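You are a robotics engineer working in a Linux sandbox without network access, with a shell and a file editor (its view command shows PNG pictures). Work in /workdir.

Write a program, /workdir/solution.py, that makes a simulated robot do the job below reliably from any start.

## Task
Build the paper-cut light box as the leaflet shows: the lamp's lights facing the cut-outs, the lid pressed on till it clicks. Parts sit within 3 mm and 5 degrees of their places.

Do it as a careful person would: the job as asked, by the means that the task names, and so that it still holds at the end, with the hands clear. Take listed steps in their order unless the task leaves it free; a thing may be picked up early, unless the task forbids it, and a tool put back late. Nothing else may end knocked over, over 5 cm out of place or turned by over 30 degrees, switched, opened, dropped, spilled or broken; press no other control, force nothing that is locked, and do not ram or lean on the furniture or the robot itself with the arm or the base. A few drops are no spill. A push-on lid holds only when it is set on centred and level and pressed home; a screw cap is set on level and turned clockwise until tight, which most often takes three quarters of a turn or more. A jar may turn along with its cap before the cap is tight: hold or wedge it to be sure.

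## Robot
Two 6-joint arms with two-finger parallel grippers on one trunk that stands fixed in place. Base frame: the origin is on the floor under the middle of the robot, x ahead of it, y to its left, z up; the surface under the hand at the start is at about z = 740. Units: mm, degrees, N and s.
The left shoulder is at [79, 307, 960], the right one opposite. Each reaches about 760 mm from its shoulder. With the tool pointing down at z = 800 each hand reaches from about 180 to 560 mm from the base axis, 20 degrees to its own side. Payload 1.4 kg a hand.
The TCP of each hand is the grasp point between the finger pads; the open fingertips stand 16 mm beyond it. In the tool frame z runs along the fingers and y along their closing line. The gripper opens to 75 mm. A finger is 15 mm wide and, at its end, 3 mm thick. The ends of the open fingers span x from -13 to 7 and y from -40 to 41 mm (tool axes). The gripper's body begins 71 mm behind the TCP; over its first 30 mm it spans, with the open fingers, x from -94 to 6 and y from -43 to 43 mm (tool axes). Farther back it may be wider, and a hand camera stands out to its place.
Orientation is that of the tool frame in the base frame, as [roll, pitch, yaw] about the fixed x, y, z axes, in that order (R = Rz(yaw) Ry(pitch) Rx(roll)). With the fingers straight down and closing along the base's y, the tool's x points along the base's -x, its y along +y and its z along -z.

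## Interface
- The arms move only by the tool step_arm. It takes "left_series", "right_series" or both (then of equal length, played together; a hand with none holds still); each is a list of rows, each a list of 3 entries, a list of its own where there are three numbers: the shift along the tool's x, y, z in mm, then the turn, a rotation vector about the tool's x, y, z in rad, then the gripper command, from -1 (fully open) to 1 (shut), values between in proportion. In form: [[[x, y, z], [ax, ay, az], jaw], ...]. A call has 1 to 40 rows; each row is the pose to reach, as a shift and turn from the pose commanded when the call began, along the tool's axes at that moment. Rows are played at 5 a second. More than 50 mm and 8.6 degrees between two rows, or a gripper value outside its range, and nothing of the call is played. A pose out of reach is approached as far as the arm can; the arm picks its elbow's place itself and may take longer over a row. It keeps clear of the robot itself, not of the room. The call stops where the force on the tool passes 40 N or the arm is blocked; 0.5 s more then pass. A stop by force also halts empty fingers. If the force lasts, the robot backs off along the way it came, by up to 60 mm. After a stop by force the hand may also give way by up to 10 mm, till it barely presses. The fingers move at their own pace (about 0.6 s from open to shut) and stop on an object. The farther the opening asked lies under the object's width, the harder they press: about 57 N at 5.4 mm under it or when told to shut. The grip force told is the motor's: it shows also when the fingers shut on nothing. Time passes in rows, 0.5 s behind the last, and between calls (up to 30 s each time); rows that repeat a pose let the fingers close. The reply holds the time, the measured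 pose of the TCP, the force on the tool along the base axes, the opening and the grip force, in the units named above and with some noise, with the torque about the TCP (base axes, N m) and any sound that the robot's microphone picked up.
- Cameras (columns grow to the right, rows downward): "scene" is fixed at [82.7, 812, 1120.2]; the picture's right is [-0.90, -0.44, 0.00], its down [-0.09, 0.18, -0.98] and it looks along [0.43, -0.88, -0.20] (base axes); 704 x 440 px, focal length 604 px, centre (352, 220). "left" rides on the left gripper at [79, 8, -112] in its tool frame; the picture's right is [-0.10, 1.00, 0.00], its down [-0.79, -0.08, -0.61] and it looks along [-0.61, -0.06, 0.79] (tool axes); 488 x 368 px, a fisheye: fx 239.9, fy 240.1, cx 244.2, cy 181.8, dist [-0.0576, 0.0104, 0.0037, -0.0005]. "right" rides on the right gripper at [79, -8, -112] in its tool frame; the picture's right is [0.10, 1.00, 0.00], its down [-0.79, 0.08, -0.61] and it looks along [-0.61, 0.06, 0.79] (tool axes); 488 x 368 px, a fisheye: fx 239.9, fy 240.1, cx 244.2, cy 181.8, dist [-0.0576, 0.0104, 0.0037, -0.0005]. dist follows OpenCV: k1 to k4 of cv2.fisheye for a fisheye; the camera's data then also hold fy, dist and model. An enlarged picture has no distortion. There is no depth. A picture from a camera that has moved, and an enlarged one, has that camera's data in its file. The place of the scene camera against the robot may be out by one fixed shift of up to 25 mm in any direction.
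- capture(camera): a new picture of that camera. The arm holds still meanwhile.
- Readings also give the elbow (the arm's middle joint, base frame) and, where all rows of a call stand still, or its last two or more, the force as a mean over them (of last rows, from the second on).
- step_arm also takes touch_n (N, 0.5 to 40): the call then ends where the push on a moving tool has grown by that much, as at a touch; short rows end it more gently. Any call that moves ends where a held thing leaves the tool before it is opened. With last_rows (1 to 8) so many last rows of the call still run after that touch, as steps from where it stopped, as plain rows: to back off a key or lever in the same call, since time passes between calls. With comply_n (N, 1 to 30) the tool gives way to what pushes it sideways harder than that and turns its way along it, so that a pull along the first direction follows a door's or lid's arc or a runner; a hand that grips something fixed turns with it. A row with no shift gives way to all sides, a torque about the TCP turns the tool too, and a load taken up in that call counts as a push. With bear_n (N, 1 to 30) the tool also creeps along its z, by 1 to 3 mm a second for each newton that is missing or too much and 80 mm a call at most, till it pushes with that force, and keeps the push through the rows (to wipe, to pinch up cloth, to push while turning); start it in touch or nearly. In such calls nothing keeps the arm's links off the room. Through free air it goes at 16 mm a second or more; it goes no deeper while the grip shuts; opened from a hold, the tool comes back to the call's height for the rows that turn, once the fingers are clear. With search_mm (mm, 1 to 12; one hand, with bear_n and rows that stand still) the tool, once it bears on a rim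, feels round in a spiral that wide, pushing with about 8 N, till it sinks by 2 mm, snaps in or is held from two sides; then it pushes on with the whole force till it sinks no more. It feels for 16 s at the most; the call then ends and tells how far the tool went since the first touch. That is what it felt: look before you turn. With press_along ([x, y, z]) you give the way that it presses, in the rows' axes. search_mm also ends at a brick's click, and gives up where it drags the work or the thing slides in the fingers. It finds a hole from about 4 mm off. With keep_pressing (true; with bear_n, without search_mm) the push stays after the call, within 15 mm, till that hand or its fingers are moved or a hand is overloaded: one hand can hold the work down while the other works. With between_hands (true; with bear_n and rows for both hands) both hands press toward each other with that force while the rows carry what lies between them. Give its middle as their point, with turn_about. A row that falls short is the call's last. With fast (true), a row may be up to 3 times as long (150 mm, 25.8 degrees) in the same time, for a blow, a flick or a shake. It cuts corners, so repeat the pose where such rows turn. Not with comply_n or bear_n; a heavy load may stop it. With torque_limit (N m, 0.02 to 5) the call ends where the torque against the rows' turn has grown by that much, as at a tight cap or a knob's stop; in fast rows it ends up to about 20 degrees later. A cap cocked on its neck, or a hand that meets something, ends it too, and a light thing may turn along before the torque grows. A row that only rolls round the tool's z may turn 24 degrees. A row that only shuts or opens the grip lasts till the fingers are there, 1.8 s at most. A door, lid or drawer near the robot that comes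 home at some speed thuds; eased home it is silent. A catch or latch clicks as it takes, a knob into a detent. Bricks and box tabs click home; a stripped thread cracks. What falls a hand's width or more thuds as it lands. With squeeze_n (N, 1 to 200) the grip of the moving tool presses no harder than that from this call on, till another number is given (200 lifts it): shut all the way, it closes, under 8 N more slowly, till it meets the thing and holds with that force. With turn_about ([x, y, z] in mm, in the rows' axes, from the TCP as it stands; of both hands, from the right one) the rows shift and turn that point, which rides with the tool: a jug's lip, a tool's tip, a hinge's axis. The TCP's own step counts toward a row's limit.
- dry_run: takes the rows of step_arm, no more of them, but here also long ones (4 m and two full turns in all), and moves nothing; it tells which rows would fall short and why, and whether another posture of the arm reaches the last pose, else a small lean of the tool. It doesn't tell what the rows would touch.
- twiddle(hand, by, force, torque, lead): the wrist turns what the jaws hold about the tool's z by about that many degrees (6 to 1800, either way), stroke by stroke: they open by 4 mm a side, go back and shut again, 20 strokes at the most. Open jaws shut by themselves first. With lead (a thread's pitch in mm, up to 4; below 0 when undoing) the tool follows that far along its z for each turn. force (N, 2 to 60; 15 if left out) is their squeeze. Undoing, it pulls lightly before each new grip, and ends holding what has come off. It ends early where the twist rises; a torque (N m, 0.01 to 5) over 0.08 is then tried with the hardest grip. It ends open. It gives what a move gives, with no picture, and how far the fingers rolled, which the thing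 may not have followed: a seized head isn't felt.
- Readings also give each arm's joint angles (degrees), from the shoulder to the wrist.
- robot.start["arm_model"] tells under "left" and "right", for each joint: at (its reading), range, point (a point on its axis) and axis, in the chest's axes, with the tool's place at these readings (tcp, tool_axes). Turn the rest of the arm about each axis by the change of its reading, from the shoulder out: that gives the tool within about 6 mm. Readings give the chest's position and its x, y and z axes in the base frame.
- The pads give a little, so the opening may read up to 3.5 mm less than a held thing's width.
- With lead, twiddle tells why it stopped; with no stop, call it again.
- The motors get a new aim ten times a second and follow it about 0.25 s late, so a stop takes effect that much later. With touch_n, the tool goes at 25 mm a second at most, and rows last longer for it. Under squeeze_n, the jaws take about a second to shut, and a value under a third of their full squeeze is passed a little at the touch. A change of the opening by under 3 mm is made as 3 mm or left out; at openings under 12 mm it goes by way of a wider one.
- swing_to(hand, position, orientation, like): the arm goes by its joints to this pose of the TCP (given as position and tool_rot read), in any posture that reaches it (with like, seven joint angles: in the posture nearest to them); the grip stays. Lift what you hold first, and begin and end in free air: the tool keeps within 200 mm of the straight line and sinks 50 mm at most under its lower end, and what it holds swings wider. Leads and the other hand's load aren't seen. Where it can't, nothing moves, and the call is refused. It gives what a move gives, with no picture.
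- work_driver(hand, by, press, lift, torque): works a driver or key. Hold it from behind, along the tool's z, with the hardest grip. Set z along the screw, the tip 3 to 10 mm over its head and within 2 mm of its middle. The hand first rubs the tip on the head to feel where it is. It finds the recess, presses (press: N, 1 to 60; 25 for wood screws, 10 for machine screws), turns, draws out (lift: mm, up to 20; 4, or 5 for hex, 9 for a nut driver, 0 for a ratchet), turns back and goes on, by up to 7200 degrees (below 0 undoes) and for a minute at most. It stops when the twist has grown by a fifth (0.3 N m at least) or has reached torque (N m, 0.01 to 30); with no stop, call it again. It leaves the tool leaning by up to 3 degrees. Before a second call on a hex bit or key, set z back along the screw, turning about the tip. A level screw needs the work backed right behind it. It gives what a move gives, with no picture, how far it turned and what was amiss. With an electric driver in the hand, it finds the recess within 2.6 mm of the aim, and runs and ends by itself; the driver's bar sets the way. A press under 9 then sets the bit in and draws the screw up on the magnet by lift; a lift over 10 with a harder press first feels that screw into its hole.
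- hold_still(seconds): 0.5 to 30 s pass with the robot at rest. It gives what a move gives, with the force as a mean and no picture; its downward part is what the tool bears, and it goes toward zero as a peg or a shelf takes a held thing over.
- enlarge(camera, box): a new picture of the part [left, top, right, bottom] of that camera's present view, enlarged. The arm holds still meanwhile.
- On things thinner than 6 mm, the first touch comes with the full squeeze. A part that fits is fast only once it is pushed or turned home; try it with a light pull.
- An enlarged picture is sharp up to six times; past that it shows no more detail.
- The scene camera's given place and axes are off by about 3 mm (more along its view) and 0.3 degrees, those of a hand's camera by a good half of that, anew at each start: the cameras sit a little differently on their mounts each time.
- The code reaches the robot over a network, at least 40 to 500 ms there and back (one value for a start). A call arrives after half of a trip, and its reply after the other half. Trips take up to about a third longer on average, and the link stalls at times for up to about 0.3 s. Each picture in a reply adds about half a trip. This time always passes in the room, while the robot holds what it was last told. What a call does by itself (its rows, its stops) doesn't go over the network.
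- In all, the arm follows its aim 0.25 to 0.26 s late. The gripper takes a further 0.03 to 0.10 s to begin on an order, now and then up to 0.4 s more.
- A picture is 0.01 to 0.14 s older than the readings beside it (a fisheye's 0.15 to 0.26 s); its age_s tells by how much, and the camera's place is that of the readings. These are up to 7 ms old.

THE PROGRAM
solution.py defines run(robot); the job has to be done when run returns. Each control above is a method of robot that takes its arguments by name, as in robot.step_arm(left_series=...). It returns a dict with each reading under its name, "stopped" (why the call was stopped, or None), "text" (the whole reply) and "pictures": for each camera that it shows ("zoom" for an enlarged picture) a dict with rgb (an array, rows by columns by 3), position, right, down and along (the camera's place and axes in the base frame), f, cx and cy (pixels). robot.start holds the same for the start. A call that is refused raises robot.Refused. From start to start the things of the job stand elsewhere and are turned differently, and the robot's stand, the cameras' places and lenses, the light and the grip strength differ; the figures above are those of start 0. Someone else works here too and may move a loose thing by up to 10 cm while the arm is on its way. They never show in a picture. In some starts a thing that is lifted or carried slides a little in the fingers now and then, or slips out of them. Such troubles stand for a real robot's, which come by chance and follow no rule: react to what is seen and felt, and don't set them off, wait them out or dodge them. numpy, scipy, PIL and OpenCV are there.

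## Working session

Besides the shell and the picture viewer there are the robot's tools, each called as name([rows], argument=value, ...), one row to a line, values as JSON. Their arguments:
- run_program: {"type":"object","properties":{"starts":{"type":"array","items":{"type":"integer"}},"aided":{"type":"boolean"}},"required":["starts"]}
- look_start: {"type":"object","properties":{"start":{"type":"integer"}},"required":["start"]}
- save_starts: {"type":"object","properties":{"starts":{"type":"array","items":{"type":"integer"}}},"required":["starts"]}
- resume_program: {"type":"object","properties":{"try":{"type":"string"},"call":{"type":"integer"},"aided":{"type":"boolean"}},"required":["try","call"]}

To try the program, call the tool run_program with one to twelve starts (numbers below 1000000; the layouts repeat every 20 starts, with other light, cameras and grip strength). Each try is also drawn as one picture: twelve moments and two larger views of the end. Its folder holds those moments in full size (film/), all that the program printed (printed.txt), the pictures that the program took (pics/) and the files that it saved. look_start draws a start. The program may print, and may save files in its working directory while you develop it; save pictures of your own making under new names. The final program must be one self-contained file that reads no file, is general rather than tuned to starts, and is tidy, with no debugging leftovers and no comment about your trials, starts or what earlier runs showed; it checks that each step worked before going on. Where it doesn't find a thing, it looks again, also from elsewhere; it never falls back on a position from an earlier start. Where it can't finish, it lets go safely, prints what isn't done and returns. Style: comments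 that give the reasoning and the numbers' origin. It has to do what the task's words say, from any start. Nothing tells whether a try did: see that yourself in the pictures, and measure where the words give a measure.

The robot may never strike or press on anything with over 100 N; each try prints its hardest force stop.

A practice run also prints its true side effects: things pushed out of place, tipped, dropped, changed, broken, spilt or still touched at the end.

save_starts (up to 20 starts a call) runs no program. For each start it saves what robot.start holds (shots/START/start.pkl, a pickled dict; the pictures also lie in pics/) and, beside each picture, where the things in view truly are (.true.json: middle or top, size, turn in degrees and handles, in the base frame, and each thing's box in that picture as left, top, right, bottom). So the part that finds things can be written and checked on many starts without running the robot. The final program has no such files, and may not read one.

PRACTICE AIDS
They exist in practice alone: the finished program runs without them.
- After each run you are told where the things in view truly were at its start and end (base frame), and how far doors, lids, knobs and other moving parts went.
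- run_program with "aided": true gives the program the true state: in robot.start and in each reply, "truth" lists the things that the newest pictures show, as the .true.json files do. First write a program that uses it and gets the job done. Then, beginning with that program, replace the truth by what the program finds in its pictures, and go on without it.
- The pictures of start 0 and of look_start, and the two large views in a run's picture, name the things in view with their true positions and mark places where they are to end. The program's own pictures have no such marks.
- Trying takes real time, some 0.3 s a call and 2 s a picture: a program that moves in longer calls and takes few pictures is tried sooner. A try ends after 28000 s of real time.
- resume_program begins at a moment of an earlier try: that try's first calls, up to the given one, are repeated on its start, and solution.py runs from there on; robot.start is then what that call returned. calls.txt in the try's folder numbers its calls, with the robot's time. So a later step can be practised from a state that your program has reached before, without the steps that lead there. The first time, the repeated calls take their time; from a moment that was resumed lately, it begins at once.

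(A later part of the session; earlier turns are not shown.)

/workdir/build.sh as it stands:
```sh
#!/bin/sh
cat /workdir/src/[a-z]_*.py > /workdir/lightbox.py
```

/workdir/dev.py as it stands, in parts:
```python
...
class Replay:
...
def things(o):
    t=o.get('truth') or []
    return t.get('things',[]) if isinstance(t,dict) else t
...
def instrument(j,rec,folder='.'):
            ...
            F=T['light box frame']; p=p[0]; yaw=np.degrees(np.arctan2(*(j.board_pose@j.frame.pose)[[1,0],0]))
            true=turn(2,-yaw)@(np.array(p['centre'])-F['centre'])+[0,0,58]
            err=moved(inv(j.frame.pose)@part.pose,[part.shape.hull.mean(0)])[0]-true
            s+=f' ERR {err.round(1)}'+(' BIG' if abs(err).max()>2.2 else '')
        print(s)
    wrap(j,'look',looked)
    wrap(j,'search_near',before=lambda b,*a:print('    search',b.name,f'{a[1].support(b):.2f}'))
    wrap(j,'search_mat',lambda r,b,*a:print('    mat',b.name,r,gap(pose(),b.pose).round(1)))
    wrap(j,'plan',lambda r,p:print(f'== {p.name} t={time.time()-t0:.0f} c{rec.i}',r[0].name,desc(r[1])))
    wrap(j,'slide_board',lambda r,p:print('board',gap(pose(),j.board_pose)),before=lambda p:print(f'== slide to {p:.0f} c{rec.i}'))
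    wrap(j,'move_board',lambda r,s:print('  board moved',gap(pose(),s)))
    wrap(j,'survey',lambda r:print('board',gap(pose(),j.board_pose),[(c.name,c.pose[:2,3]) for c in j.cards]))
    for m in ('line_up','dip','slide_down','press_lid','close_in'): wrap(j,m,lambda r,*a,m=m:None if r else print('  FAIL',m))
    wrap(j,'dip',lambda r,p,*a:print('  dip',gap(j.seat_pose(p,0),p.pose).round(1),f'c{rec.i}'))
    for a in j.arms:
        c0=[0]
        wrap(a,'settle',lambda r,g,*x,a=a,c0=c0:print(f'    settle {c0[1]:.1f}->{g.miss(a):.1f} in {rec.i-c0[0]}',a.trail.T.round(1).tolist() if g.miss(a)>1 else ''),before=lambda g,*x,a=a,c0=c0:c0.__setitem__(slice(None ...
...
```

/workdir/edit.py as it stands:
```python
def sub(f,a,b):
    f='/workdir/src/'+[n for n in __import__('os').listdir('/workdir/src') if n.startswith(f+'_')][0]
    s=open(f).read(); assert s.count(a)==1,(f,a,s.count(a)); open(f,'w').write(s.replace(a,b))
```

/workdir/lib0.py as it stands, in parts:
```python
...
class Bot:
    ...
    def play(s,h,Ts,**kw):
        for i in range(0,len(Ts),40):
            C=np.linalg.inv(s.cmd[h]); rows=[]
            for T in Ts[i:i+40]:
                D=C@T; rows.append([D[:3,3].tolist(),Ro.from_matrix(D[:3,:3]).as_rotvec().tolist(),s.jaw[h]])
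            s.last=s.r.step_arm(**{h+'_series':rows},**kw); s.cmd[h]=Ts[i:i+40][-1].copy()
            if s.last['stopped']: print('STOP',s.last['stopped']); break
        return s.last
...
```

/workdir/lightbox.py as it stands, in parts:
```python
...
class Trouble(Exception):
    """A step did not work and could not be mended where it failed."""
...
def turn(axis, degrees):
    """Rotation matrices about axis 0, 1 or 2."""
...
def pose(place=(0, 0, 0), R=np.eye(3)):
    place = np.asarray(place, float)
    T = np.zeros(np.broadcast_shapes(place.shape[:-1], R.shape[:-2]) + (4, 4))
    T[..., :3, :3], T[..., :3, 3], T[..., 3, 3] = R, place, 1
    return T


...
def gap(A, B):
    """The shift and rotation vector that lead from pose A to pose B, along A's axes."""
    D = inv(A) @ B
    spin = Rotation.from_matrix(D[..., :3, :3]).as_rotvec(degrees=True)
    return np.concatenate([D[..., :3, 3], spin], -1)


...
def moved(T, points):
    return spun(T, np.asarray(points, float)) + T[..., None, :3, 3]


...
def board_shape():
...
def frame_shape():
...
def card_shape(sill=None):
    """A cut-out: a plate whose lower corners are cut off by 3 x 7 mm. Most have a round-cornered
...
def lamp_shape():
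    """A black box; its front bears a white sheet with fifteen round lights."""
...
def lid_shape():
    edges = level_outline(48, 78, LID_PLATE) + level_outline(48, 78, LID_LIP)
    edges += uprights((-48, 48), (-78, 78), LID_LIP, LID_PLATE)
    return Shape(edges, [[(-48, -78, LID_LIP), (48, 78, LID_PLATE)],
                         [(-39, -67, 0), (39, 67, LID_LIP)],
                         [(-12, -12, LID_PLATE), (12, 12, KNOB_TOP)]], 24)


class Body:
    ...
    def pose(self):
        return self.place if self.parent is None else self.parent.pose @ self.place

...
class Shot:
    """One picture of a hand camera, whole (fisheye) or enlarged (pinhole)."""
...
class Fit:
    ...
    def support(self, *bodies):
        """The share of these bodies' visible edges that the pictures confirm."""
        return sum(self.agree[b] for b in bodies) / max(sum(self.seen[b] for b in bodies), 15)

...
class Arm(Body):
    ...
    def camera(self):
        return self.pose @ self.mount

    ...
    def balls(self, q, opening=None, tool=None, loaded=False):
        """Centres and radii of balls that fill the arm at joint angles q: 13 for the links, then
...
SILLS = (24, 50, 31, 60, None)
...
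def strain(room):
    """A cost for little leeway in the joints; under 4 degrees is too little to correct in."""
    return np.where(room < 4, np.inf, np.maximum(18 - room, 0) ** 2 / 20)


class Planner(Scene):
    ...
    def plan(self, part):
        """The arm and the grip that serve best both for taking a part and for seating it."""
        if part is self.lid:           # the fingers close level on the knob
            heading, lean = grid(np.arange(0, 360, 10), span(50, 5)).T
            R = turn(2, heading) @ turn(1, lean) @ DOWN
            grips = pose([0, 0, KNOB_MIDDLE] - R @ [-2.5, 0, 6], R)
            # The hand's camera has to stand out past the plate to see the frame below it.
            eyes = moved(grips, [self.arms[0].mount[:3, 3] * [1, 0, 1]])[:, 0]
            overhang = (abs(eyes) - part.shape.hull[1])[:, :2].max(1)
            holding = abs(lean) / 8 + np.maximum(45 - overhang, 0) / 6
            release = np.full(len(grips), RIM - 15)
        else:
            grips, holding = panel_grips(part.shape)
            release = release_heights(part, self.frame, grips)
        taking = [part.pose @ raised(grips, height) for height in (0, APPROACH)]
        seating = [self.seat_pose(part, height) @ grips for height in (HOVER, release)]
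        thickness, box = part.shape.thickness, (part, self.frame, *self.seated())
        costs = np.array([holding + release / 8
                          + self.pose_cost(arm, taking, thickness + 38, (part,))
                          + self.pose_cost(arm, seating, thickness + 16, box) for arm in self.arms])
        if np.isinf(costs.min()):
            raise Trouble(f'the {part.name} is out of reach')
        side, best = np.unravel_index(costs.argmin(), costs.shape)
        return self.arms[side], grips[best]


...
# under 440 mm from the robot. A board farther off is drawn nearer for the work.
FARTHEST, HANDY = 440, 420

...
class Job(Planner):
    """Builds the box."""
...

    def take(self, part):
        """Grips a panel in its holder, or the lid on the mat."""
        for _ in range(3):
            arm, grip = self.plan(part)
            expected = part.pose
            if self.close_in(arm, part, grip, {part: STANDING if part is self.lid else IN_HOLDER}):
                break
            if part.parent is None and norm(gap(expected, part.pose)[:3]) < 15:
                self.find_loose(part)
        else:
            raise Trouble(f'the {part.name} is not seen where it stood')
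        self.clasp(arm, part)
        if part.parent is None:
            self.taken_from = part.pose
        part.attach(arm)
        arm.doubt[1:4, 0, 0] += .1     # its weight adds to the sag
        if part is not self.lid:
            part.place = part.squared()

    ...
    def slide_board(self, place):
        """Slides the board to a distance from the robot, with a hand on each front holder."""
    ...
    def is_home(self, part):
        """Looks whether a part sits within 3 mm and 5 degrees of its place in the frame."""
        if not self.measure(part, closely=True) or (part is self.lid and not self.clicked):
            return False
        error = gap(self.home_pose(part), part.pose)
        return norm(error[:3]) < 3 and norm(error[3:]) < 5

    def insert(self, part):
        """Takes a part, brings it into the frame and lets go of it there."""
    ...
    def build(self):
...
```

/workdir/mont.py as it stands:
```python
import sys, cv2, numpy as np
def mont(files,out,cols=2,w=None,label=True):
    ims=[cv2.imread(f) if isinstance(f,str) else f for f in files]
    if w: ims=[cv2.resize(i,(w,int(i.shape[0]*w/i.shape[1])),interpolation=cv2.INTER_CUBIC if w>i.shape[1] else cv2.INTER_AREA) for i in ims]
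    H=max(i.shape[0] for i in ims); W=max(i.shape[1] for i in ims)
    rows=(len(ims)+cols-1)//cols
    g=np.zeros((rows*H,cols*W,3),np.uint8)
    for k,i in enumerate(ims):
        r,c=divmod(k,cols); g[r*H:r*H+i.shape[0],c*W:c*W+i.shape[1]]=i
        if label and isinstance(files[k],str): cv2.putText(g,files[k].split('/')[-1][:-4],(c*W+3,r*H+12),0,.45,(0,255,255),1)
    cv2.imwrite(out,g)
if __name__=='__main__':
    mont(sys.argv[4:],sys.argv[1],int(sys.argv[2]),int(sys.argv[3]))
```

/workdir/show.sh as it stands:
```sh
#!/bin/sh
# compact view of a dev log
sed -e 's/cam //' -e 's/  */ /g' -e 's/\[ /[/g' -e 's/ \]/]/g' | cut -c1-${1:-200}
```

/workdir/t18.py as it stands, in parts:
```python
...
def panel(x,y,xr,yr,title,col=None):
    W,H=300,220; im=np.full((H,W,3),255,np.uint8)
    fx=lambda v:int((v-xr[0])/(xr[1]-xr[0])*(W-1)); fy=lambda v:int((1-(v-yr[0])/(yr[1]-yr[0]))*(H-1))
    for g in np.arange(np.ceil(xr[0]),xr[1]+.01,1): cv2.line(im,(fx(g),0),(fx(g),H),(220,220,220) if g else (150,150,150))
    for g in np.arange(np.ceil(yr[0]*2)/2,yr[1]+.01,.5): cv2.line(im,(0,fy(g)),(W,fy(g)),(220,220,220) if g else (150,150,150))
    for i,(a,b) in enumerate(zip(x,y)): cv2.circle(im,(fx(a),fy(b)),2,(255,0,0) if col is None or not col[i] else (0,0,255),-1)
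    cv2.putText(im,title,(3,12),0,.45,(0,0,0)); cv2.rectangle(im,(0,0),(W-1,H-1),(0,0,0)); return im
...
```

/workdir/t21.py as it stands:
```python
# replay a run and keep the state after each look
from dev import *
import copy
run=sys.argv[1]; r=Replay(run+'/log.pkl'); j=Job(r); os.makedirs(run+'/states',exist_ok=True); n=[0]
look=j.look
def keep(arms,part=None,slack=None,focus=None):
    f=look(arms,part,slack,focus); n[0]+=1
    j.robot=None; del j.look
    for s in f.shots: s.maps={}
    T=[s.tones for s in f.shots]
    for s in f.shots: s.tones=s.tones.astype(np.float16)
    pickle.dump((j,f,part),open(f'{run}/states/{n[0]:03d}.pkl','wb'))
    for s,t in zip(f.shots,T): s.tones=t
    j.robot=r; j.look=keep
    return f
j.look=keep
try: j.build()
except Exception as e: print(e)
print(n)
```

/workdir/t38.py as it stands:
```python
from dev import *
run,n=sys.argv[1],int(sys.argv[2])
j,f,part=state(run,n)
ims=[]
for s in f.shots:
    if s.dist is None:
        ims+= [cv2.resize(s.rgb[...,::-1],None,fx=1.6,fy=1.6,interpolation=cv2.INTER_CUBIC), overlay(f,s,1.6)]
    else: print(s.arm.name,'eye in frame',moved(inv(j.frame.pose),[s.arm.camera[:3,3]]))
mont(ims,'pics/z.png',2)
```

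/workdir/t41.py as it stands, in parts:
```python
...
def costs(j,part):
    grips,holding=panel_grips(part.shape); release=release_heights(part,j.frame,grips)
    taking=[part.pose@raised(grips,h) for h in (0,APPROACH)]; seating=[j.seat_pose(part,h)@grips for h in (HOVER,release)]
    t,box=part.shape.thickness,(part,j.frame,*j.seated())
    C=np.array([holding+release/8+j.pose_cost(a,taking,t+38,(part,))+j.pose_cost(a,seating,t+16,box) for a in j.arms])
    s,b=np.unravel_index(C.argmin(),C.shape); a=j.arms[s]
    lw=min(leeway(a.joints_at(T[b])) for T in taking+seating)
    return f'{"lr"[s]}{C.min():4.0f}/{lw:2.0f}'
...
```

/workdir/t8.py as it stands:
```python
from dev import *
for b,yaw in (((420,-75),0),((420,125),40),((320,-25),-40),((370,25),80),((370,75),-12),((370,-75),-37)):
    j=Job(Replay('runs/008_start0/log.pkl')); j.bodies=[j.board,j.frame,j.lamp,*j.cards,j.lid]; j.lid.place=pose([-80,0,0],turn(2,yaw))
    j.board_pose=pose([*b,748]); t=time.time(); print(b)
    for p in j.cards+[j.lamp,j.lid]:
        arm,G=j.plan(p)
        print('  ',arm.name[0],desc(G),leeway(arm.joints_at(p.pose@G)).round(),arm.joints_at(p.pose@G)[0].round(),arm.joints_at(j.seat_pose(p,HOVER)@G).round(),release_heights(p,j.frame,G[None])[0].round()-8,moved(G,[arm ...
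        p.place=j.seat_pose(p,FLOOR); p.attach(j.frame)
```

View /workdir/pics/z.png

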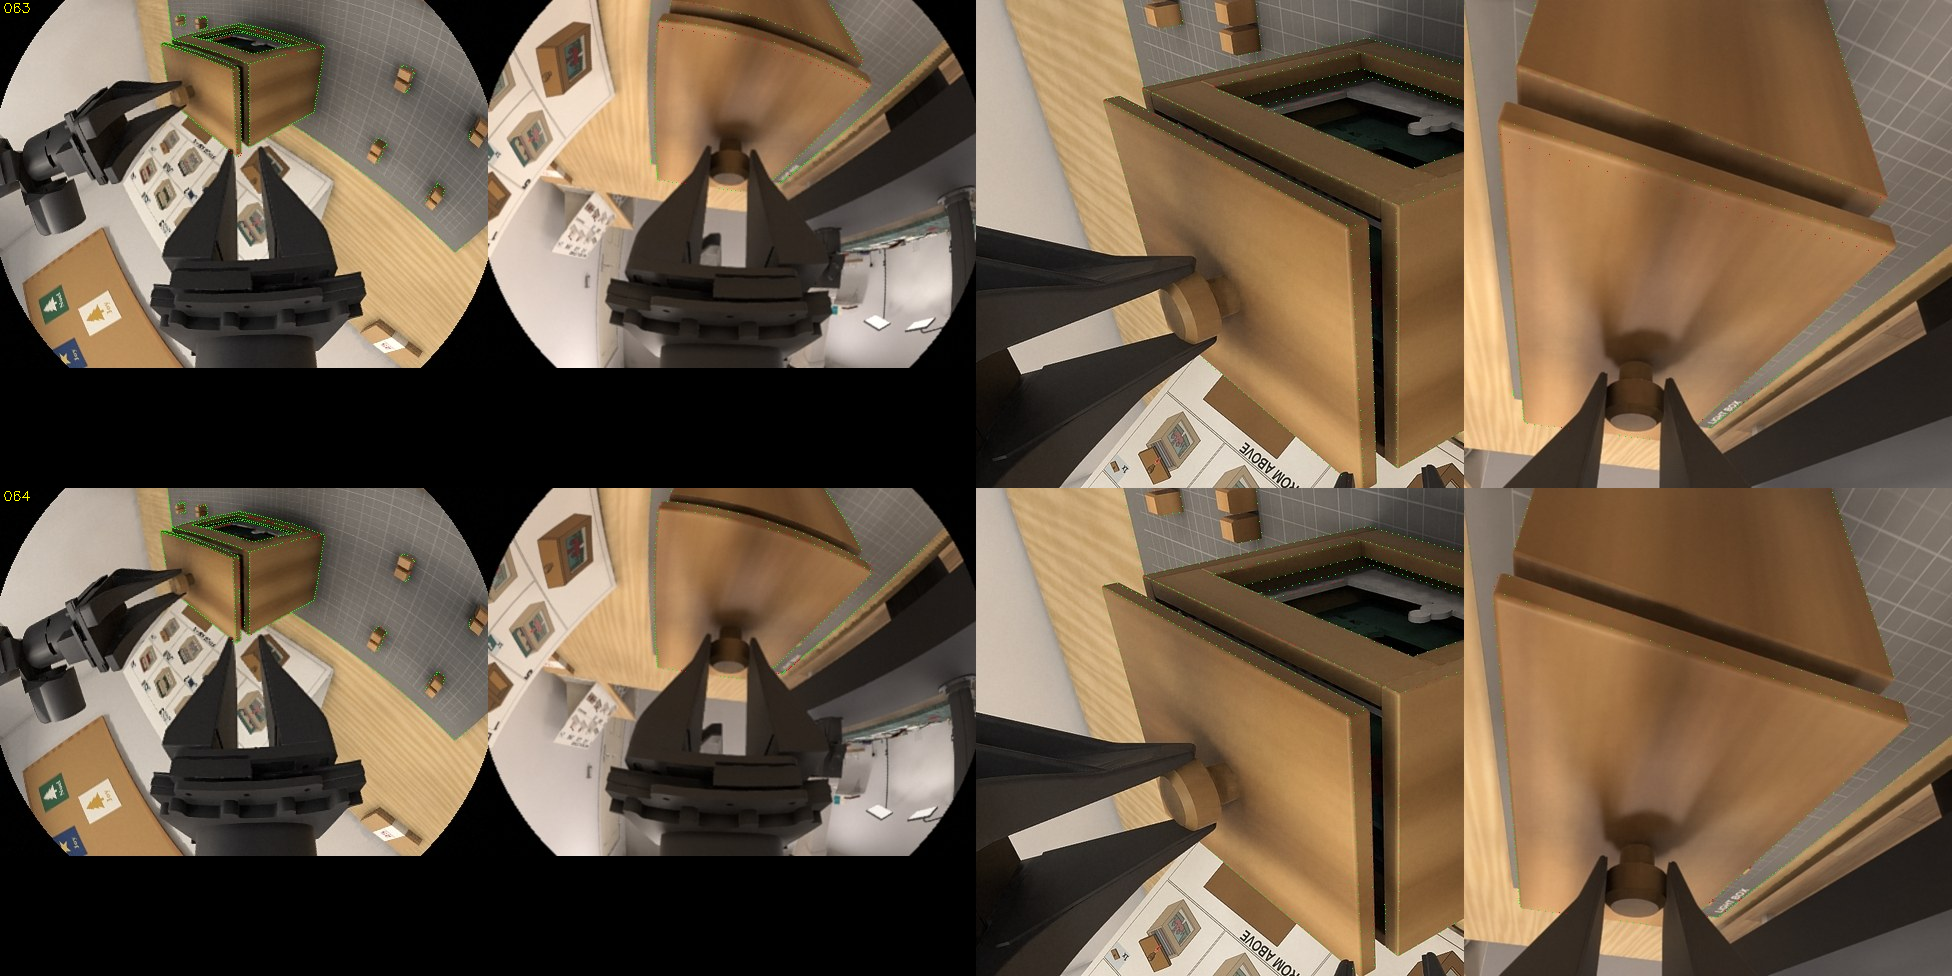

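```bash
cd /workdir && sed -n '/== lamp/,/== lid/p' runs/020_start316/dev.txt | sed -e 's/brd [0-9.]* //' -e 's/ w [0-9.]*//' | ./show.sh 185; sed -n '/== fir/,/== village/p' runs/020_start318/dev.txt | sed -e 's/brd [0-9.]* //' -e 's/ w [0-9.]*//' | tail -16| ./show.sh 185;
```

```text
== lamp t=1450 c263 right th 68.0 low tcp [0. 25.2 95.]
 [52 c266] r frm 0.85 [59.9 1.4 -0.1] anc [187] part 0.85/60 at [115. -225. 0. 0. 0. -0.] th 67.8 low tcp [2.1 22.3 131.5] n [-0.2 0.4]
 settle 0.6->0.6 in 0 
 [53 c268] r frm 0.91 [60. 1.5 -0.1] anc [177] part 0.86/67 at [115.2 -224.8 0. 0. -0.1 -0.1] th 67.9 low tcp [0.2 26.2 111.] n [0.4 0.1]
 settle 1.1->0.7 in 1 
 [54 c271] r frm 0.93 [60.1 1.5 -0.1] anc [193] part 0.83/85 at [115.3 -225. 0.1 0. -0.1 -0.] th 68.1 low tcp [0.7 25.3 95.] n [0. -0.1]
 settle 0.7->0.7 in 0 
 grip right 0 -> 14.1 c272
 search lamp 0.40
 [55 c282] lr frm 0.80 [59.9 0. 0.1] anc [564, 55] part 0.63/740 seat [-2.6 -4.3 128.7 -0.6 1. 0.] th 67.4 low tcp [2.2 28.1 93.] n [-0.6 0.8] ERR [-0.5 0.2 2.7] BIG
 settle 4.0->2.7 in 8 [[0.0, -0.8, 0.6, -1.1, -0.5, 0.1], [0.5, 1.4, 0.6, 0.8, 1.1, 0.6]]
 [56 c295] lr frm 0.67 [59.8 -1.2 0.7] anc [544, 88] part 0.67/733 seat [-4.4 -0.5 116.8 -0.6 -1.3 -0.2] th 68.1 low tcp [2.2 25.3 94.3] n [-0.5 0.8] ERR [-1.2 0.3 0.8]
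 settle 5.5->1.5 in 8 [[0.1, -0.9, 0.5, -0.9, -0.6, -0.1], [0.5, 1.5, 0.6, 0.7, 1.1, 0.6]]
 [57 c307] lr frm 0.70 [60. -1.9 0.8] anc [548, 80] part 0.67/732 seat [-1. -0.2 119.6 0.7 -1.5 -0.4] th 68.1 low tcp [2.2 25.3 94.3] n [-0.5 0.9] ERR [-1.9 0.5 1.6]
 settle 1.4->0.8 in 2 
 [58 c313] lr frm 0.70 [60.2 -2. 0.6] anc [519, 90] part 0.67/731 seat [0.4 -0.3 119.9 0.8 -1.9 -0.1] th 68.0 low tcp [2.1 25.4 94.1] n [-0.4 0.9] ERR [-1.9 0.2 0.9]
 settle 1.7->0.8 in 5 
 [59 c322] lr frm 0.69 [60. -2.2 0.7] anc [517, 86] part 0.66/733 seat [-0.5 0.7 121.4 0.9 -2. -0.2] th 68.1 low tcp [2.2 25.3 94.2] n [-0.4 0.9] ERR [-1.8 0.2 1.4]
 dip [-1.4 -1.6 112.5 0.5 -1. -0.4] c325
 settle 3.6->1.7 in 8 [[0.1, -0.8, 0.4, -1.2, -0.2, -0.5], [0.5, 1.6, 0.6, 0.8, 1.3, 0.7]]
 [60 c337] lr frm 0.70 [60.3 -2.4 0.7] anc [518, 102] part 0.67/725 seat [-0.4 0.7 112.6 0.5 -1.9 0.2] th 68.1 low tcp [2.1 25.3 94.2] n [-0.4 0.9] ERR [-1.7 0.5 1.6]
 settle 2.5->2.0 in 8 [[0.0, -0.8, 0.4, -1.5, -0.1, -0.5], [0.5, 1.6, 0.7, 0.9, 1.3, 0.7]]
 [61 c349] lr frm 0.71 [61.6 -2.2 0.3] anc [522, 107] part 0.67/715 seat [-1.8 1.1 112.5 0.7 -1.3 0.1] th 68.0 low tcp [2.2 25.3 92.3] n [-0.3 1.] ERR [-2.6 0.5 1.5] BIG
 settle 3.9->2.0 in 8 [[0.0, -0.9, 0.2, -1.6, 0.0, -0.6], [0.5, 1.7, 0.8, 1.0, 1.5, 0.8]]
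 [62 c361] lr frm 0.71 [64.6 -1.2 -0.9] anc [543, 104] part 0.67/719 seat [-0.5 -0.6 106.9 0.5 -1.4 0.] th 68.3 low tcp [2.3 25.1 93.6] n [-0.3 1.] ERR [-1.4 -0.6 0.9]
 settle 2.8->5.0 in 8 [[0.0, -0.7, -0.1, -1.5, 0.0, -0.4], [0.5, 1.7, 0.8, 1.1, 1.4, 0.8]]
 [63 c373] lr frm 0.70 [65.8 -0.8 -1.1] anc [546, 93] part 0.66/715 seat [4. 2. 120.3 1.4 -2.9 0.] th 68.5 low tcp [2.4 24.9 93.] n [-0.3 1.1] ERR [-2.1 -1.1 1.2]
 settle 5.0->3.7 in 8 [[0.0, 0.0, -0.1, -1.0, -0.1, -0.1], [0.5, 2.1, 0.8, 1.4, 1.5, 0.9]]
 [64 c385] lr frm 0.71 [64.2 -1.1 -0.7] anc [522, 107] part 0.66/712 seat [3.7 1.6 118.7 1.4 -2.8 0.7] th 67.8 low tcp [2.4 25.4 92.3] n [-0.2 1.2] ERR [-2.3 -0.2 1.6] BIG
 settle 4.6->5.5 in 8 [[0.0, 0.4, -0.1, -0.3, -0.2, -0.1], [0.5, 2.3, 0.8, 1.6, 1.4, 0.9]]
 FAIL line_up
 [65 c400] lr frm 0.76 [62.5 -0.7 -0.7] anc [701, 115] part 0.67/636 seat [-3.2 -5.7 116.4 -2.5 1.7 0.1] th 68.5 low tcp [2.6 25.5 92.2] n [-0.2 1.2] ERR [-1.5 -0.1 3.3] BIG
 settle 0.7->0.7 in 0 
 [66 c405] lr frm 0.75 [63.1 -0. -1.1] anc [688, 79] part 0.68/639 seat [0.2 1.1 120.7 0.1 -0.4 -0.7] th 68.9 low tcp [0.7 25.5 92.8] n [0.1 0.1] ERR [0.2 -0.7 1.7]
 settle 1.9->1.1 in 8 [[0.1, -0.2, -0.2, -0.5, -0.4, 0.1], [0.5, 2.1, 0.8, 1.4, 1.1, 0.6]]
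 [67 c417] lr frm 0.73 [63.2 0.1 -1.] anc [678, 82] part 0.68/630 seat [1.2 -1.3 121.1 0.6 -0.7 0.] th 68.9 low tcp [0.7 25.5 92.8] n [0.1 0.1] ERR [-0.1 -0.5 2.1]
 settle 3.1->0.5 in 1 
 [68 c422] lr frm 0.74 [63.3 0.1 -1.1] anc [685, 78] part 0.68/636 seat [-0.8 0.8 121. 0.6 -0.4 0.2] th 68.9 low tcp [0.7 25.5 92.8] n [0. 0.1] ERR [0.2 -0.5 2.]
 dip [-1.2 -0.2 105.5 -0. 0.7 0.3] c423
 settle 3.5->0.8 in 2 
 [69 c429] lr frm 0.76 [63.3 0.4 -1.1] anc [686, 107] part 0.68/626 seat [0.8 -0.1 112.7 -0.2 -0.5 0.1] th 68.8 low tcp [0.7 25.5 92.7] n [0.1 0.1] ERR [-0.3 -0.7 2.7] BIG
 dip [-1.4 -0.5 96.7 -0.9 0.6 0.2] c430
 [70 c433] lr frm 0.66 [62.4 -0.2 -0.6] anc [386, 136] part 0.64/211 seat [0.1 -0.4 75.3 -0.7 -0.1 -0.2] th 68.9 low tcp [0.6 25.1 92.3] n [0. 0.] ERR [0.3 -0.3 3.3] BIG
 [71 c436] lr frm 0.60 [62.2 -0.6 -0.6] anc [377, 25] part 0.63/74 seat [0.2 1.5 33.4 0.1 0.5 0.2] th 69.1 low tcp [0.3 26. 93.5] n [0.1 0.] ERR [-0. -0.1 2.4] BIG
 grip right 28 -> 28.1 c437
 [72 c442] lr frm 0.73 [62.6 -0.4 -0.4] anc [1010, 616] part 0.82/179 seat [0.1 0.6 8.7 0.2 -0.2 0.1] ERR [0.2 0. 0.7]
== lid t=2114 c442 left th -13.1 low tcp [-4.2 2.4 33.9]
 settle 1.3->0.7 in 1 
 [13 c58] l frm 0.63 [59.8 -0.6 0.] anc [491] part 0.66/153 at [-90.8 225.3 -0. 0. 0. -0.2] th -36.0 low tcp [0.6 -0.7 100.] n [0.5 0.5]
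 settle 0.5->0.5 in 0 
 grip left 0 -> 1.1 c59
 [14 c69] lr frm 0.85 [60. 0.5 -0.1] anc [804, 984] part 0.57/565 seat [0.4 -1.8 131.7 0.2 0.8 0.6] th -36.0 low tcp [-1. -2.4 101.5] n [0.7 0.9] ERR [3.1 1.1 -1.3] BIG
 settle 2.4->1.0 in 1 
 [15 c75] lr frm 0.85 [60.1 0.5 -0.1] anc [867, 940] part 0.56/548 seat [0.5 -4. 123.5 -1.6 -1.2 -1.1] th -35.4 low tcp [-0.2 -1.8 101.1] n [0.3 2.] ERR [1.5 0.5 -1.5]
 settle 4.9->0.6 in 2 
 [16 c81] lr frm 0.86 [59.6 0.8 -0.1] anc [910, 943] part 0.56/541 seat [3.3 -1.9 122.9 -1. -1.4 0.3] th -35.5 low tcp [-0.2 -1.8 100.7] n [0.4 2.1] ERR [2.1 0. -1.1]
 dip [-0.7 0.1 102.8 0.5 0.9 0.2] c84
 [17 c87] lr frm 0.84 [60.2 1.8 0.] anc [472, 501] part 0.58/205 seat [0.1 1.4 75.3 0.3 -0.1 -0.5] th -36.0 low tcp [-0.2 -1.5 102.3] n [0.5 2.3] ERR [2.1 0.1 -1.7]
 [18 c90] lr frm 0.81 [59.5 2.1 0.7] anc [506, 506] part 0.70/154 seat [0.4 -2.1 44.8 -1.6 0.9 -0.7] th -35.0 low tcp [-0.4 -1.8 101.6] n [0.8 3.3] ERR [2.1 0. -2.2]
 [19 c93] lr frm 0.79 [58.5 2.5 1.5] anc [474, 498] part 0.69/154 seat [0.7 -2.2 38.3 -1.3 0.7 -0.9] th -34.4 low tcp [-0.3 -1.8 101.3] n [0.6 3.2] ERR [2.3 -0.6 -0.8] BIG
 grip left 15 -> 15.0 c94
 [20 c99] lr frm 0.83 [58.5 0.7 1.4] anc [1241, 1125] part 0.74/347 seat [0. 0. 7.9 -0.4 0.2 -0.3] ERR [0.2 0.9 -0.1]
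== village t=650 c99 right th 60.0 low tcp [0. -3.9 94.]
```

```bash
cd /workdir && sleep 420; cat /tmp/s310.txt /tmp/s316.txt; ls runs/020_start316/states | wc -l
```

```text
[69]
[80]
80
```

```bash
cd /workdir && (python t21.py runs/020_start318 > /tmp/s318.txt 2>&1 &) ; python t38.py runs/020_start316 57
```

```text
left eye in frame [[-189.26  104.41  290.99]]
right eye in frame [[  37.54 -109.67  181.61]]
```

View /workdir/pics/z.png

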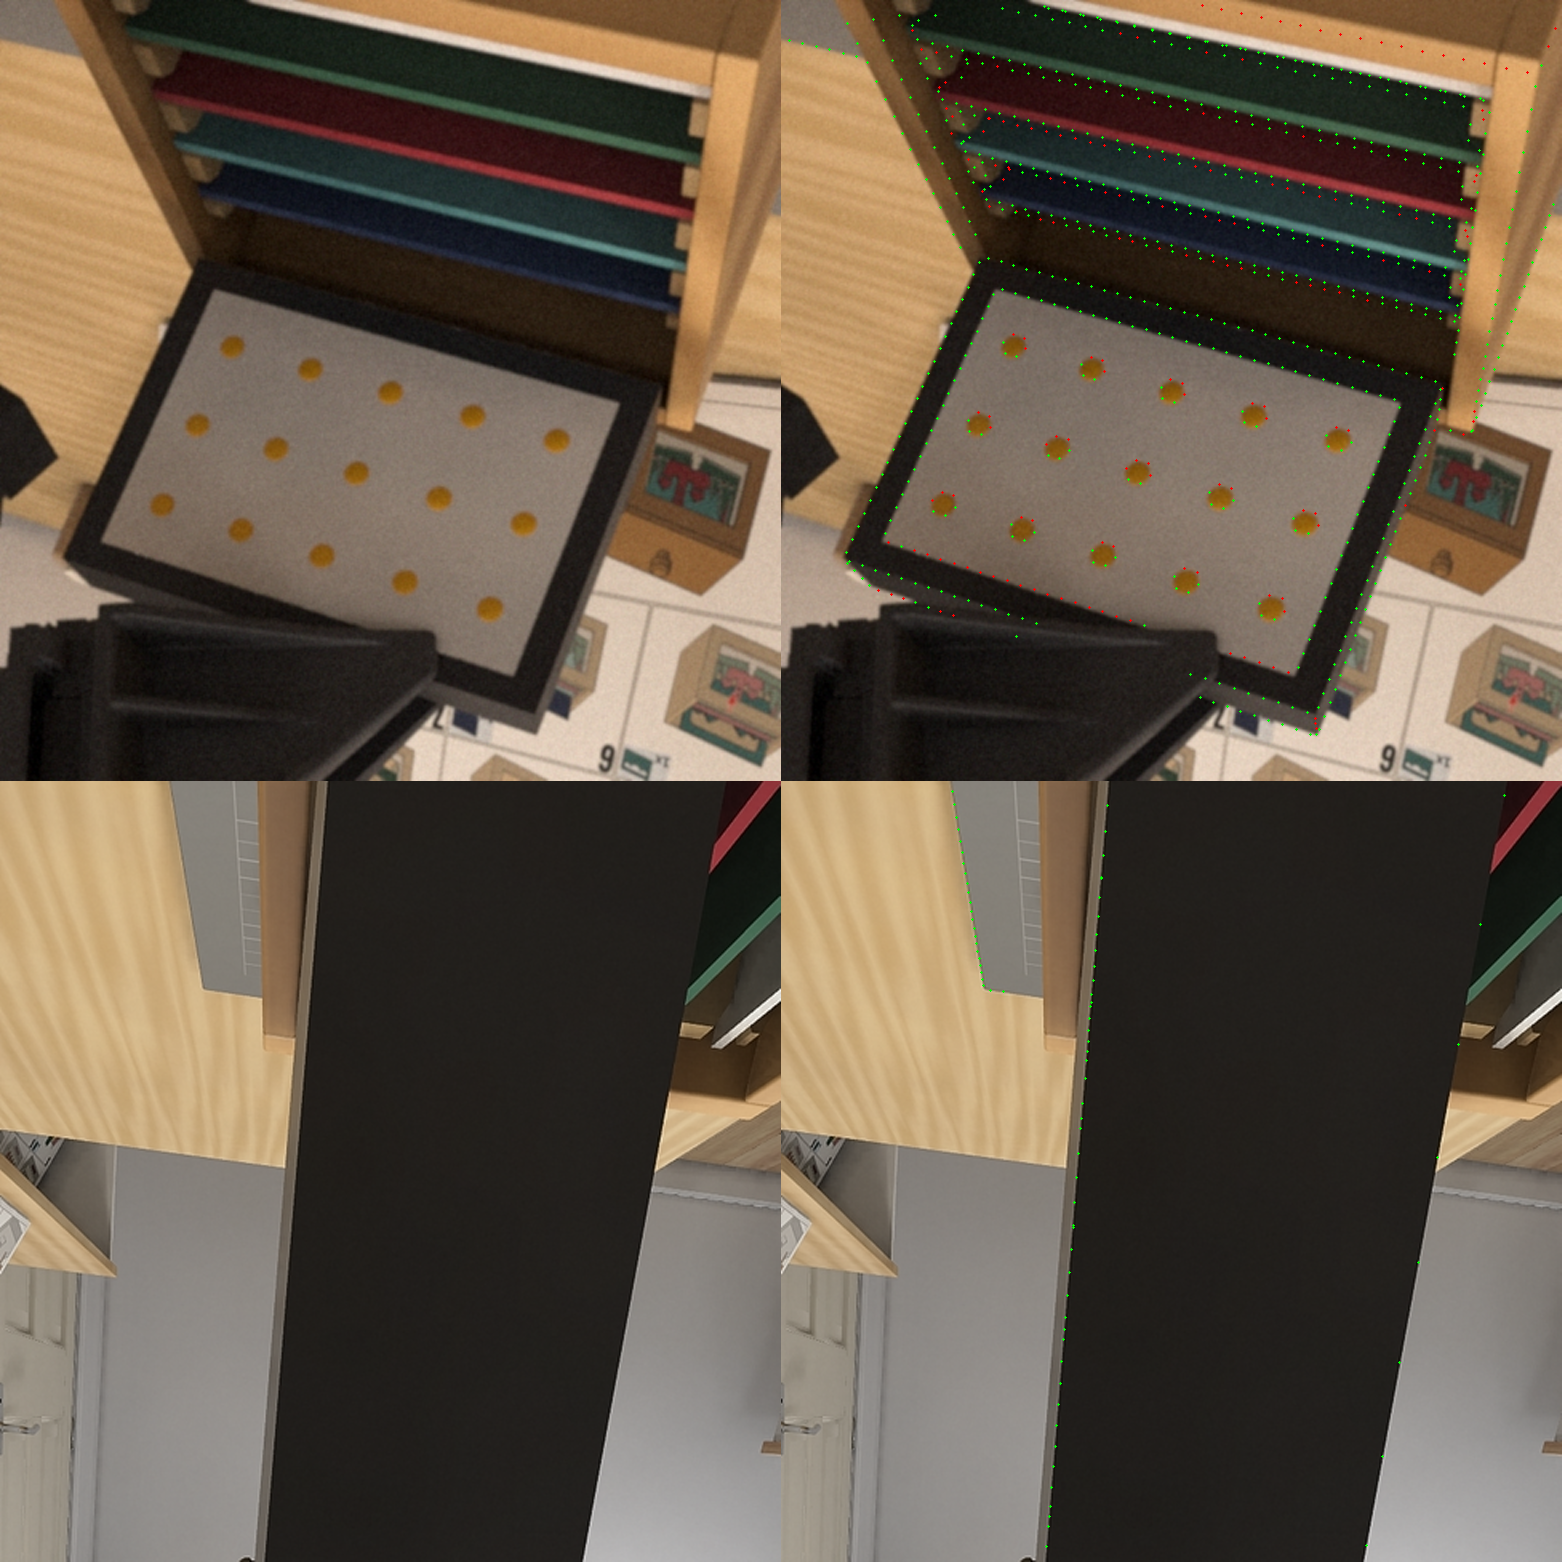

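```bash
cd /workdir && cat > t21.py <<'E'
# replay a run with its own code and keep the state before each look, with the pictures and the truth
import sys,os,pickle,importlib.util
run=sys.argv[1]
spec=importlib.util.spec_from_file_location('lightbox',run+'/code.py'); m=importlib.util.module_from_spec(spec); sys.modules['lightbox']=m; spec.loader.exec_module(m)
from dev import *
r=Replay(run+'/log.pkl'); j=Job(r); os.makedirs(run+'/pre',exist_ok=True); n=[0]
look=j.look
def keep(arms,part=None,slack=None,focus=None):
    n[0]+=1; i=r.i
    j.robot=None; del j.look
    blob=pickle.dumps((j,arms,part,slack,focus))
    j.robot=r; j.look=keep
    f=look(arms,part,slack,focus)
    calls=r.log[i+1:r.i+1]; T={}
    for c in calls:
        for t in things(c[2]): T[t['name']]=t
    pickle.dump((blob,calls,T),open(f'{run}/pre/{n[0]:03d}.pkl','wb'))
    return f
j.look=keep
try: j.build()
except Exception as e: print(e)
print(run,n)
E
cat > /tmp/mk.sh <<'E'
cd /workdir
for s in "$@"; do python t21.py runs/020_start$s >> /tmp/mk.txt 2>&1; done
E
pkill -f t21.py; rm -rf runs/*/states; rm -f /tmp/mk.txt; (sh /tmp/mk.sh 316 300 309 310 312 319 & sh /tmp/mk.sh 318 315 307 311 313 314; wait) > /dev/null 2>&1 &
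sleep 2; echo started
```

```text
started
```

```bash
cd /workdir && cat > /tmp/e3.py <<'E'
import sys; sys.path.insert(0,'/workdir')
from edit import sub
sub('f','np.maximum(45 - overhang, 0) / 6','np.maximum(32 - overhang, 0) / 4')
sub('f','''    # The last ball is the camera, which would see nothing else from right beside the panel.
    good = (room[:, balls[:, 2] < -40].min(1) > 6) & (room[:, -1] > 30) & (area > 200)
    return grips[good], 500 / area[good] + abs(grips[good, 1, 3]) / 60
''','''    good = (room[:, balls[:, 2] < -40].min(1) > 6) & (room[:, -1] > 30) & (area > 200)
    # The last ball is the camera. The nearer and thicker the panel, the more it hides from it.
    hiding = shape.thickness / room[good, -1]
    return grips[good], 500 / area[good] + abs(grips[good, 1, 3]) / 60 + 12 * hiding
''')
sub('a','''class Dropped(Trouble):''','''class OutOfReach(Trouble):
    """No grip on a part lies within the arms' reach."""


class Dropped(Trouble):''')
sub('f','''raise Trouble(f'the {part.name} is out of reach')''','''raise OutOfReach(f'the {part.name} is out of reach')''')
E
python /tmp/e3.py && ./build.sh && python t8.py | grep -v "th -\?[0-9.]* cam ... tcp.*\(24.0\|26.0\) $" | head -40
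```

```text
(420, -75)
   l th -56.0 cam low tcp [-0.   3.3 94.9] 20.0 7.0 [ 33.  36.  70.  35.  46. -41.] 30.0 
   r th 28.0 cam top tcp [ 0.  12.5 98.1] 16.0 -12.0 [ 15.  46.  50.  77.  63. 107.] 30.0 
   r th 0.0 cam low tcp [-4.   0.  34.6] 30.0 39.0 [28. 44. 57. 65. 97. 28.] 70.0 [-109.   -8.  123.]
(420, 125)
   l th -24.0 cam top tcp [ -0.  -43.5 100.6] 18.0 -14.0 [ 15.  37.  63.  74.  67. 106.] 28.0 
   r th 68.0 cam low tcp [ -0.  -44.8  95. ] 20.0 2.0 [ 28.  45.  63.  23.  35. -35.] 28.0 
   l th 5.0 cam low tcp [-3.  -1.8 35. ] 18.0 30.0 [22. 43. 58. 72. 98. 51.] 70.0 [-92. -44. 132.]
(320, -25)
   r th 36.0 cam low tcp [ 0.   0.6 98.9] 25.0 -2.0 [ 37.  12.  94.  51.  62. -47.] 28.0 
   l th -20.0 cam low tcp [  0.    5.5 101. ] 14.0 25.0 [ 46.  32.  63.  71.  76. -43.] 28.0 
   r th 36.0 cam low tcp [ -0.  -19.4  98.9] 14.0 -11.0 [ 32.  15.  90.  54.  60. -52.] 28.0 
   l th -60.0 cam low tcp [-0.   3.9 94. ] 20.0 -4.0 [ 32.  15. 104.  19.  42. -39.] 30.0 
   l th -60.0 cam low tcp [-0.   3.9 94. ] 17.0 -6.0 [ 31.  17. 100.  21.  42. -40.] 30.0 
   r th 36.0 cam low tcp [ -0.  -39.4  96.9] 18.0 -8.0 [ 26.  22.  81.  60.  58. -59.] 30.0 
   l th -5.0 cam low tcp [-3.   1.8 35. ] 34.0 61.0 [45. 44. 58. 69. 93. 15.] 70.0 [-84.  57. 132.]
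(370, 25)
   r th 60.0 cam low tcp [ 0.  -3.9 94. ] 19.0 -4.0 [ 31.  17. 101.  21.  42. -40.] 30.0 
   l th -36.0 cam low tcp [-0.  -0.6 98.9] 18.0 -3.0 [ 32.  25.  77.  58.  60. -53.] 28.0 
   r th 56.0 cam low tcp [ 0.  -3.3 94.9] 17.0 -4.0 [ 30.  23.  89.  31.  44. -44.] 30.0 
   l th -48.0 cam low tcp [-0.   1.9 96.7] 18.0 -6.0 [ 26.  25.  81.  48.  48. -54.] 30.0 
   l th -36.0 cam low tcp [-0.  -0.6 98.9] 25.0 -2.0 [ 29.  34.  63.  64.  59. -56.] 28.0 
   r th 60.0 cam low tcp [  0.  -13.9  92. ] 18.0 -5.0 [ 25.  30.  82.  32.  38. -47.] 32.0 
   r th 10.3 cam low tcp [-3.8 -2.2 34.3] 35.0 52.0 [42. 42. 62. 57. 94. 11.] 70.0 [-97. -66. 113.]
(370, 75)
   l th -32.0 cam top tcp [ 0.  28.5 99.6] 21.0 -21.0 [ 11.  23.  88.  63.  59. 103.] 28.0 
   r th 68.0 cam low tcp [ -0.  -34.8  95. ] 20.0 -3.0 [ 27.  30.  88.  15.  34. -37.] 28.0 
   l th -15.0 cam low tcp [ 0.   4.  34.6] 26.0 44.0 [ 31.  34.  73.  65.  77. -58.] 70.0 [  7. 110. 123.]
(370, -75)
   l th -36.0 cam low tcp [ 0.   9.4 98.9] 17.0 20.0 [ 41.  37.  58.  60.  64. -43.] 28.0 
   r th 32.0 cam top tcp [ -0.  -18.5  97.6] 21.0 -19.0 [ 11.  30.  78.  65.  59. 103.] 30.0 
   r th 18.9 cam low tcp [ 1.5 -4.1 34.3] 22.0 43.0 [ 29.  36.  71.  70.  70. -81.] 70.0 [  48. -107.  113.]
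```

```bash
cd /workdir && cat > /tmp/e4.py <<'E'
import sys; sys.path.insert(0,'/workdir')
from edit import sub
sub('a','''class OutOfReach(Trouble):
    """No grip on a part lies within the arms' reach."""


''','')
sub('f','''        if np.isinf(costs.min()):
            raise OutOfReach(f'the {part.name} is out of reach')
        side, best = np.unravel_index(costs.argmin(), costs.shape)
        return self.arms[side], grips[best]
''','''        side, best = np.unravel_index(costs.argmin(), costs.shape)
        return (self.arms[side], grips[best]) if np.isfinite(costs.min()) else None
''')
sub('f','''"""The arm and the grip that serve best both for taking a part and for seating it."""''','''"""The arm and the grip that serve best for taking a part and for seating it, if any."""''')
sub('f','under 4 degrees is too little to correct in','under 6 degrees is too little to correct in')
sub('f','room < 4, np.inf','room < 6, np.inf')
sub('g','FARTHEST, HANDY = 440, 420','FARTHEST, HANDY, NEAREST = 440, 405, 350')
sub('g','''    def take(self, part):
        """Grips a panel in its holder, or the lid on the mat."""
        for _ in range(3):
            arm, grip = self.plan(part)
''','''    def reach_for(self, part):
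        """The arm and the grip for a part. If there is none, the board is drawn nearer first."""
        choice = self.plan(part)
        if choice is None and part.parent is None and self.board_pose[0, 3] > NEAREST:
            self.slide_board(self.board_pose[0, 3] - 35)
            choice = self.plan(part)
        if choice is None:
            raise Trouble(f'the {part.name} is out of reach')
        return choice

    def take(self, part):
        """Grips a panel in its holder, or the lid on the mat."""
        for _ in range(3):
            arm, grip = self.reach_for(part)
''')
sub('g','''        """Looks whether a part sits within 3 mm and 5 degrees of its place in the frame."""
''','''        """Looks whether a part sits in its place.

        The frame leaves a part that is home about 1 mm of play. The look, good to 4 mm inside
        the frame, has to tell it from one that hangs or that sits in the next slot, 13 mm off.
        """
''')
sub('g','norm(error[:3]) < 3 and norm(error[3:]) < 5','norm(error[:3]) < 6 and norm(error[3:]) < 3')
E
python /tmp/e4.py && ./build.sh && sed -i "s/r\[0\].name,desc(r\[1\])))/*((r[0].name,desc(r[1])) if r else [None])))/" dev.py && grep -n "'plan'" dev.py
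cat > ev.py <<'E'
# re-run looks from saved pre-look states and compare with the truth
from dev import *
import glob
def load(path):
    blob,calls,T=pickle.load(open(path,'rb')); j,arms,part,slack,focus=pickle.loads(blob)
    P={}
    for n,k,o in calls:
        p=list(o['pictures'].values())[0] if n=='enlarge' else o['pictures'][k['camera']]
        P[n,k['camera']]={**p,'rgb':cv2.imdecode(p['png'],1)}
    for a in j.arms:
        a.shoot=lambda a=a:Shot(a,P['capture',a.name])
        a.enlarge=lambda w,fo,a=a:[Shot(a,P['enlarge',a.name])] if ('enlarge',a.name) in P else []
    j.board.shape=board_shape(); j.frame.shape=frame_shape(); j.lamp.shape=lamp_shape(); j.lid.shape=lid_shape()
    for c,s in zip(j.cards,SILLS):
        if c.name!='cut-out': c.shape=card_shape(s)
    return j,arms,part,slack,focus,T
def err(j,part,T):
    p=[t for k,t in T.items() if k.startswith(part.name) or k.endswith(part.name) or part.name+' panel' in k]
    if not p or 'light box frame' not in T: return np.full(3,np.nan)
    F=T['light box frame']; yaw=np.degrees(np.arctan2(*(j.board_pose@j.frame.pose)[[1,0],0]))
    true=turn(2,-yaw)@(np.array(p[0]['centre'])-F['centre'])+[0,0,58]
    return moved(inv(j.frame.pose)@part.pose,[part.shape.hull.mean(0)])[0]-true
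def score(f):
    return sum(f.agree.values())-.4*sum(f.seen.values())
def line(j,f,part,T):
    h=part.parent; G=inv(part.pose)@h.pose if h in j.arms else np.eye(4)
    return f'sc {score(f):.0f} frm {f.support(j.frame):.2f} part {f.support(part):.2f} fr {gap(pose(),j.frame.pose)[[0,1,5]].round(1)} tcp {G[:3,3].round(1)} ERR {err(j,part,T).round(1)}'
E
sleep 500; cat /tmp/mk.txt
```

```text
75:    wrap(j,'plan',lambda r,p:print(f'== {p.name} t={time.time()-t0:.0f} c{rec.i}',*((r[0].name,desc(r[1])) if r else [None])))
Traceback (most recent call last):
  File "/workdir/t21.py", line 6, in <module>
    r=Replay(run+'/log.pkl'); j=Job(r); os.makedirs(run+'/pre',exist_ok=True); n=[0]
             ~~~^~~~~~~~~~~
TypeError: unsupported operand type(s) for +: 'function' and 'str'
Traceback (most recent call last):
  File "/workdir/t21.py", line 6, in <module>
    r=Replay(run+'/log.pkl'); j=Job(r); os.makedirs(run+'/pre',exist_ok=True); n=[0]
             ~~~^~~~~~~~~~~
TypeError: unsupported operand type(s) for +: 'function' and 'str'
Traceback (most recent call last):
  File "/workdir/t21.py", line 6, in <module>
    r=Replay(run+'/log.pkl'); j=Job(r); os.makedirs(run+'/pre',exist_ok=True); n=[0]
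             ~~~^~~~~~~~~~~
TypeError: unsupported operand type(s) for +: 'function' and 'str'
Traceback (most recent call last):
  File "/workdir/t21.py", line 6, in <module>
    r=Replay(run+'/log.pkl'); j=Job(r); os.makedirs(run+'/pre',exist_ok=True); n=[0]
             ~~~^~~~~~~~~~~
TypeError: unsupported operand type(s) for +: 'function' and 'str'
Traceback (most recent call last):
  File "/workdir/t21.py", line 6, in <module>
    r=Replay(run+'/log.pkl'); j=Job(r); os.makedirs(run+'/pre',exist_ok=True); n=[0]
             ~~~^~~~~~~~~~~
TypeError: unsupported operand type(s) for +: 'function' and 'str'
Traceback (most recent call last):
  File "/workdir/t21.py", line 6, in <module>
    r=Replay(run+'/log.pkl'); j=Job(r); os.makedirs(run+'/pre',exist_ok=True); n=[0]
             ~~~^~~~~~~~~~~
TypeError: unsupported operand type(s) for +: 'function' and 'str'
Traceback (most recent call last):
  File "/workdir/t21.py", line 6, in <module>
    r=Replay(run+'/log.pkl'); j=Job(r); os.makedirs(run+'/pre',exist_ok=True); n=[0]
             ~~~^~~~~~~~~~~
TypeError: unsupported operand type(s) for +: 'function' and 'str'
Traceback (most recent call last):
  File "/workdir/t21.py", line 6, in <module>
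    r=Replay(run+'/log.pkl'); j=Job(r); os.makedirs(run+'/pre',exist_ok=True); n=[0]
             ~~~^~~~~~~~~~~
TypeError: unsupported operand type(s) for +: 'function' and 'str'
Traceback (most recent call last):
  File "/workdir/t21.py", line 6, in <module>
    r=Replay(run+'/log.pkl'); j=Job(r); os.makedirs(run+'/pre',exist_ok=True); n=[0]
             ~~~^~~~~~~~~~~
TypeError: unsupported operand type(s) for +: 'function' and 'str'
Traceback (most recent call last):
  File "/workdir/t21.py", line 6, in <module>
    r=Replay(run+'/log.pkl'); j=Job(r); os.makedirs(run+'/pre',exist_ok=True); n=[0]
             ~~~^~~~~~~~~~~
TypeError: unsupported operand type(s) for +: 'function' and 'str'
Traceback (most recent call last):
  File "/workdir/t21.py", line 6, in <module>
    r=Replay(run+'/log.pkl'); j=Job(r); os.makedirs(run+'/pre',exist_ok=True); n=[0]
             ~~~^~~~~~~~~~~
TypeError: unsupported operand type(s) for +: 'function' and 'str'
Traceback (most recent call last):
  File "/workdir/t21.py", line 6, in <module>
    r=Replay(run+'/log.pkl'); j=Job(r); os.makedirs(run+'/pre',exist_ok=True); n=[0]
             ~~~^~~~~~~~~~~
TypeError: unsupported operand type(s) for +: 'function' and 'str'
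```

```bash
cd /workdir && sed -i 's/^r=Replay(run/run=sys.argv[1]; r=Replay(run/' t21.py && rm -f /tmp/mk.txt; (sh /tmp/mk.sh 316 300 309 310 312 319 & sh /tmp/mk.sh 318 315 307 311 313 314; wait) > /dev/null 2>&1 &
sleep 60; cat /tmp/mk.txt; ls /workdir/runs/020_start316/pre | wc -l
```

```text
20
```

```bash
sleep 570; cat /tmp/mk.txt; ls /workdir/runs/020_start316/pre | wc -l
```

```text
runs/020_start318 [68]
runs/020_start316 [80]
runs/020_start315 [72]
Trying again, because the snowman is not seen in its place.
Trying again, because the snowman is out of reach.
Trying again, because the mountain is not seen in its place.
runs/020_start300 [71]
80
```

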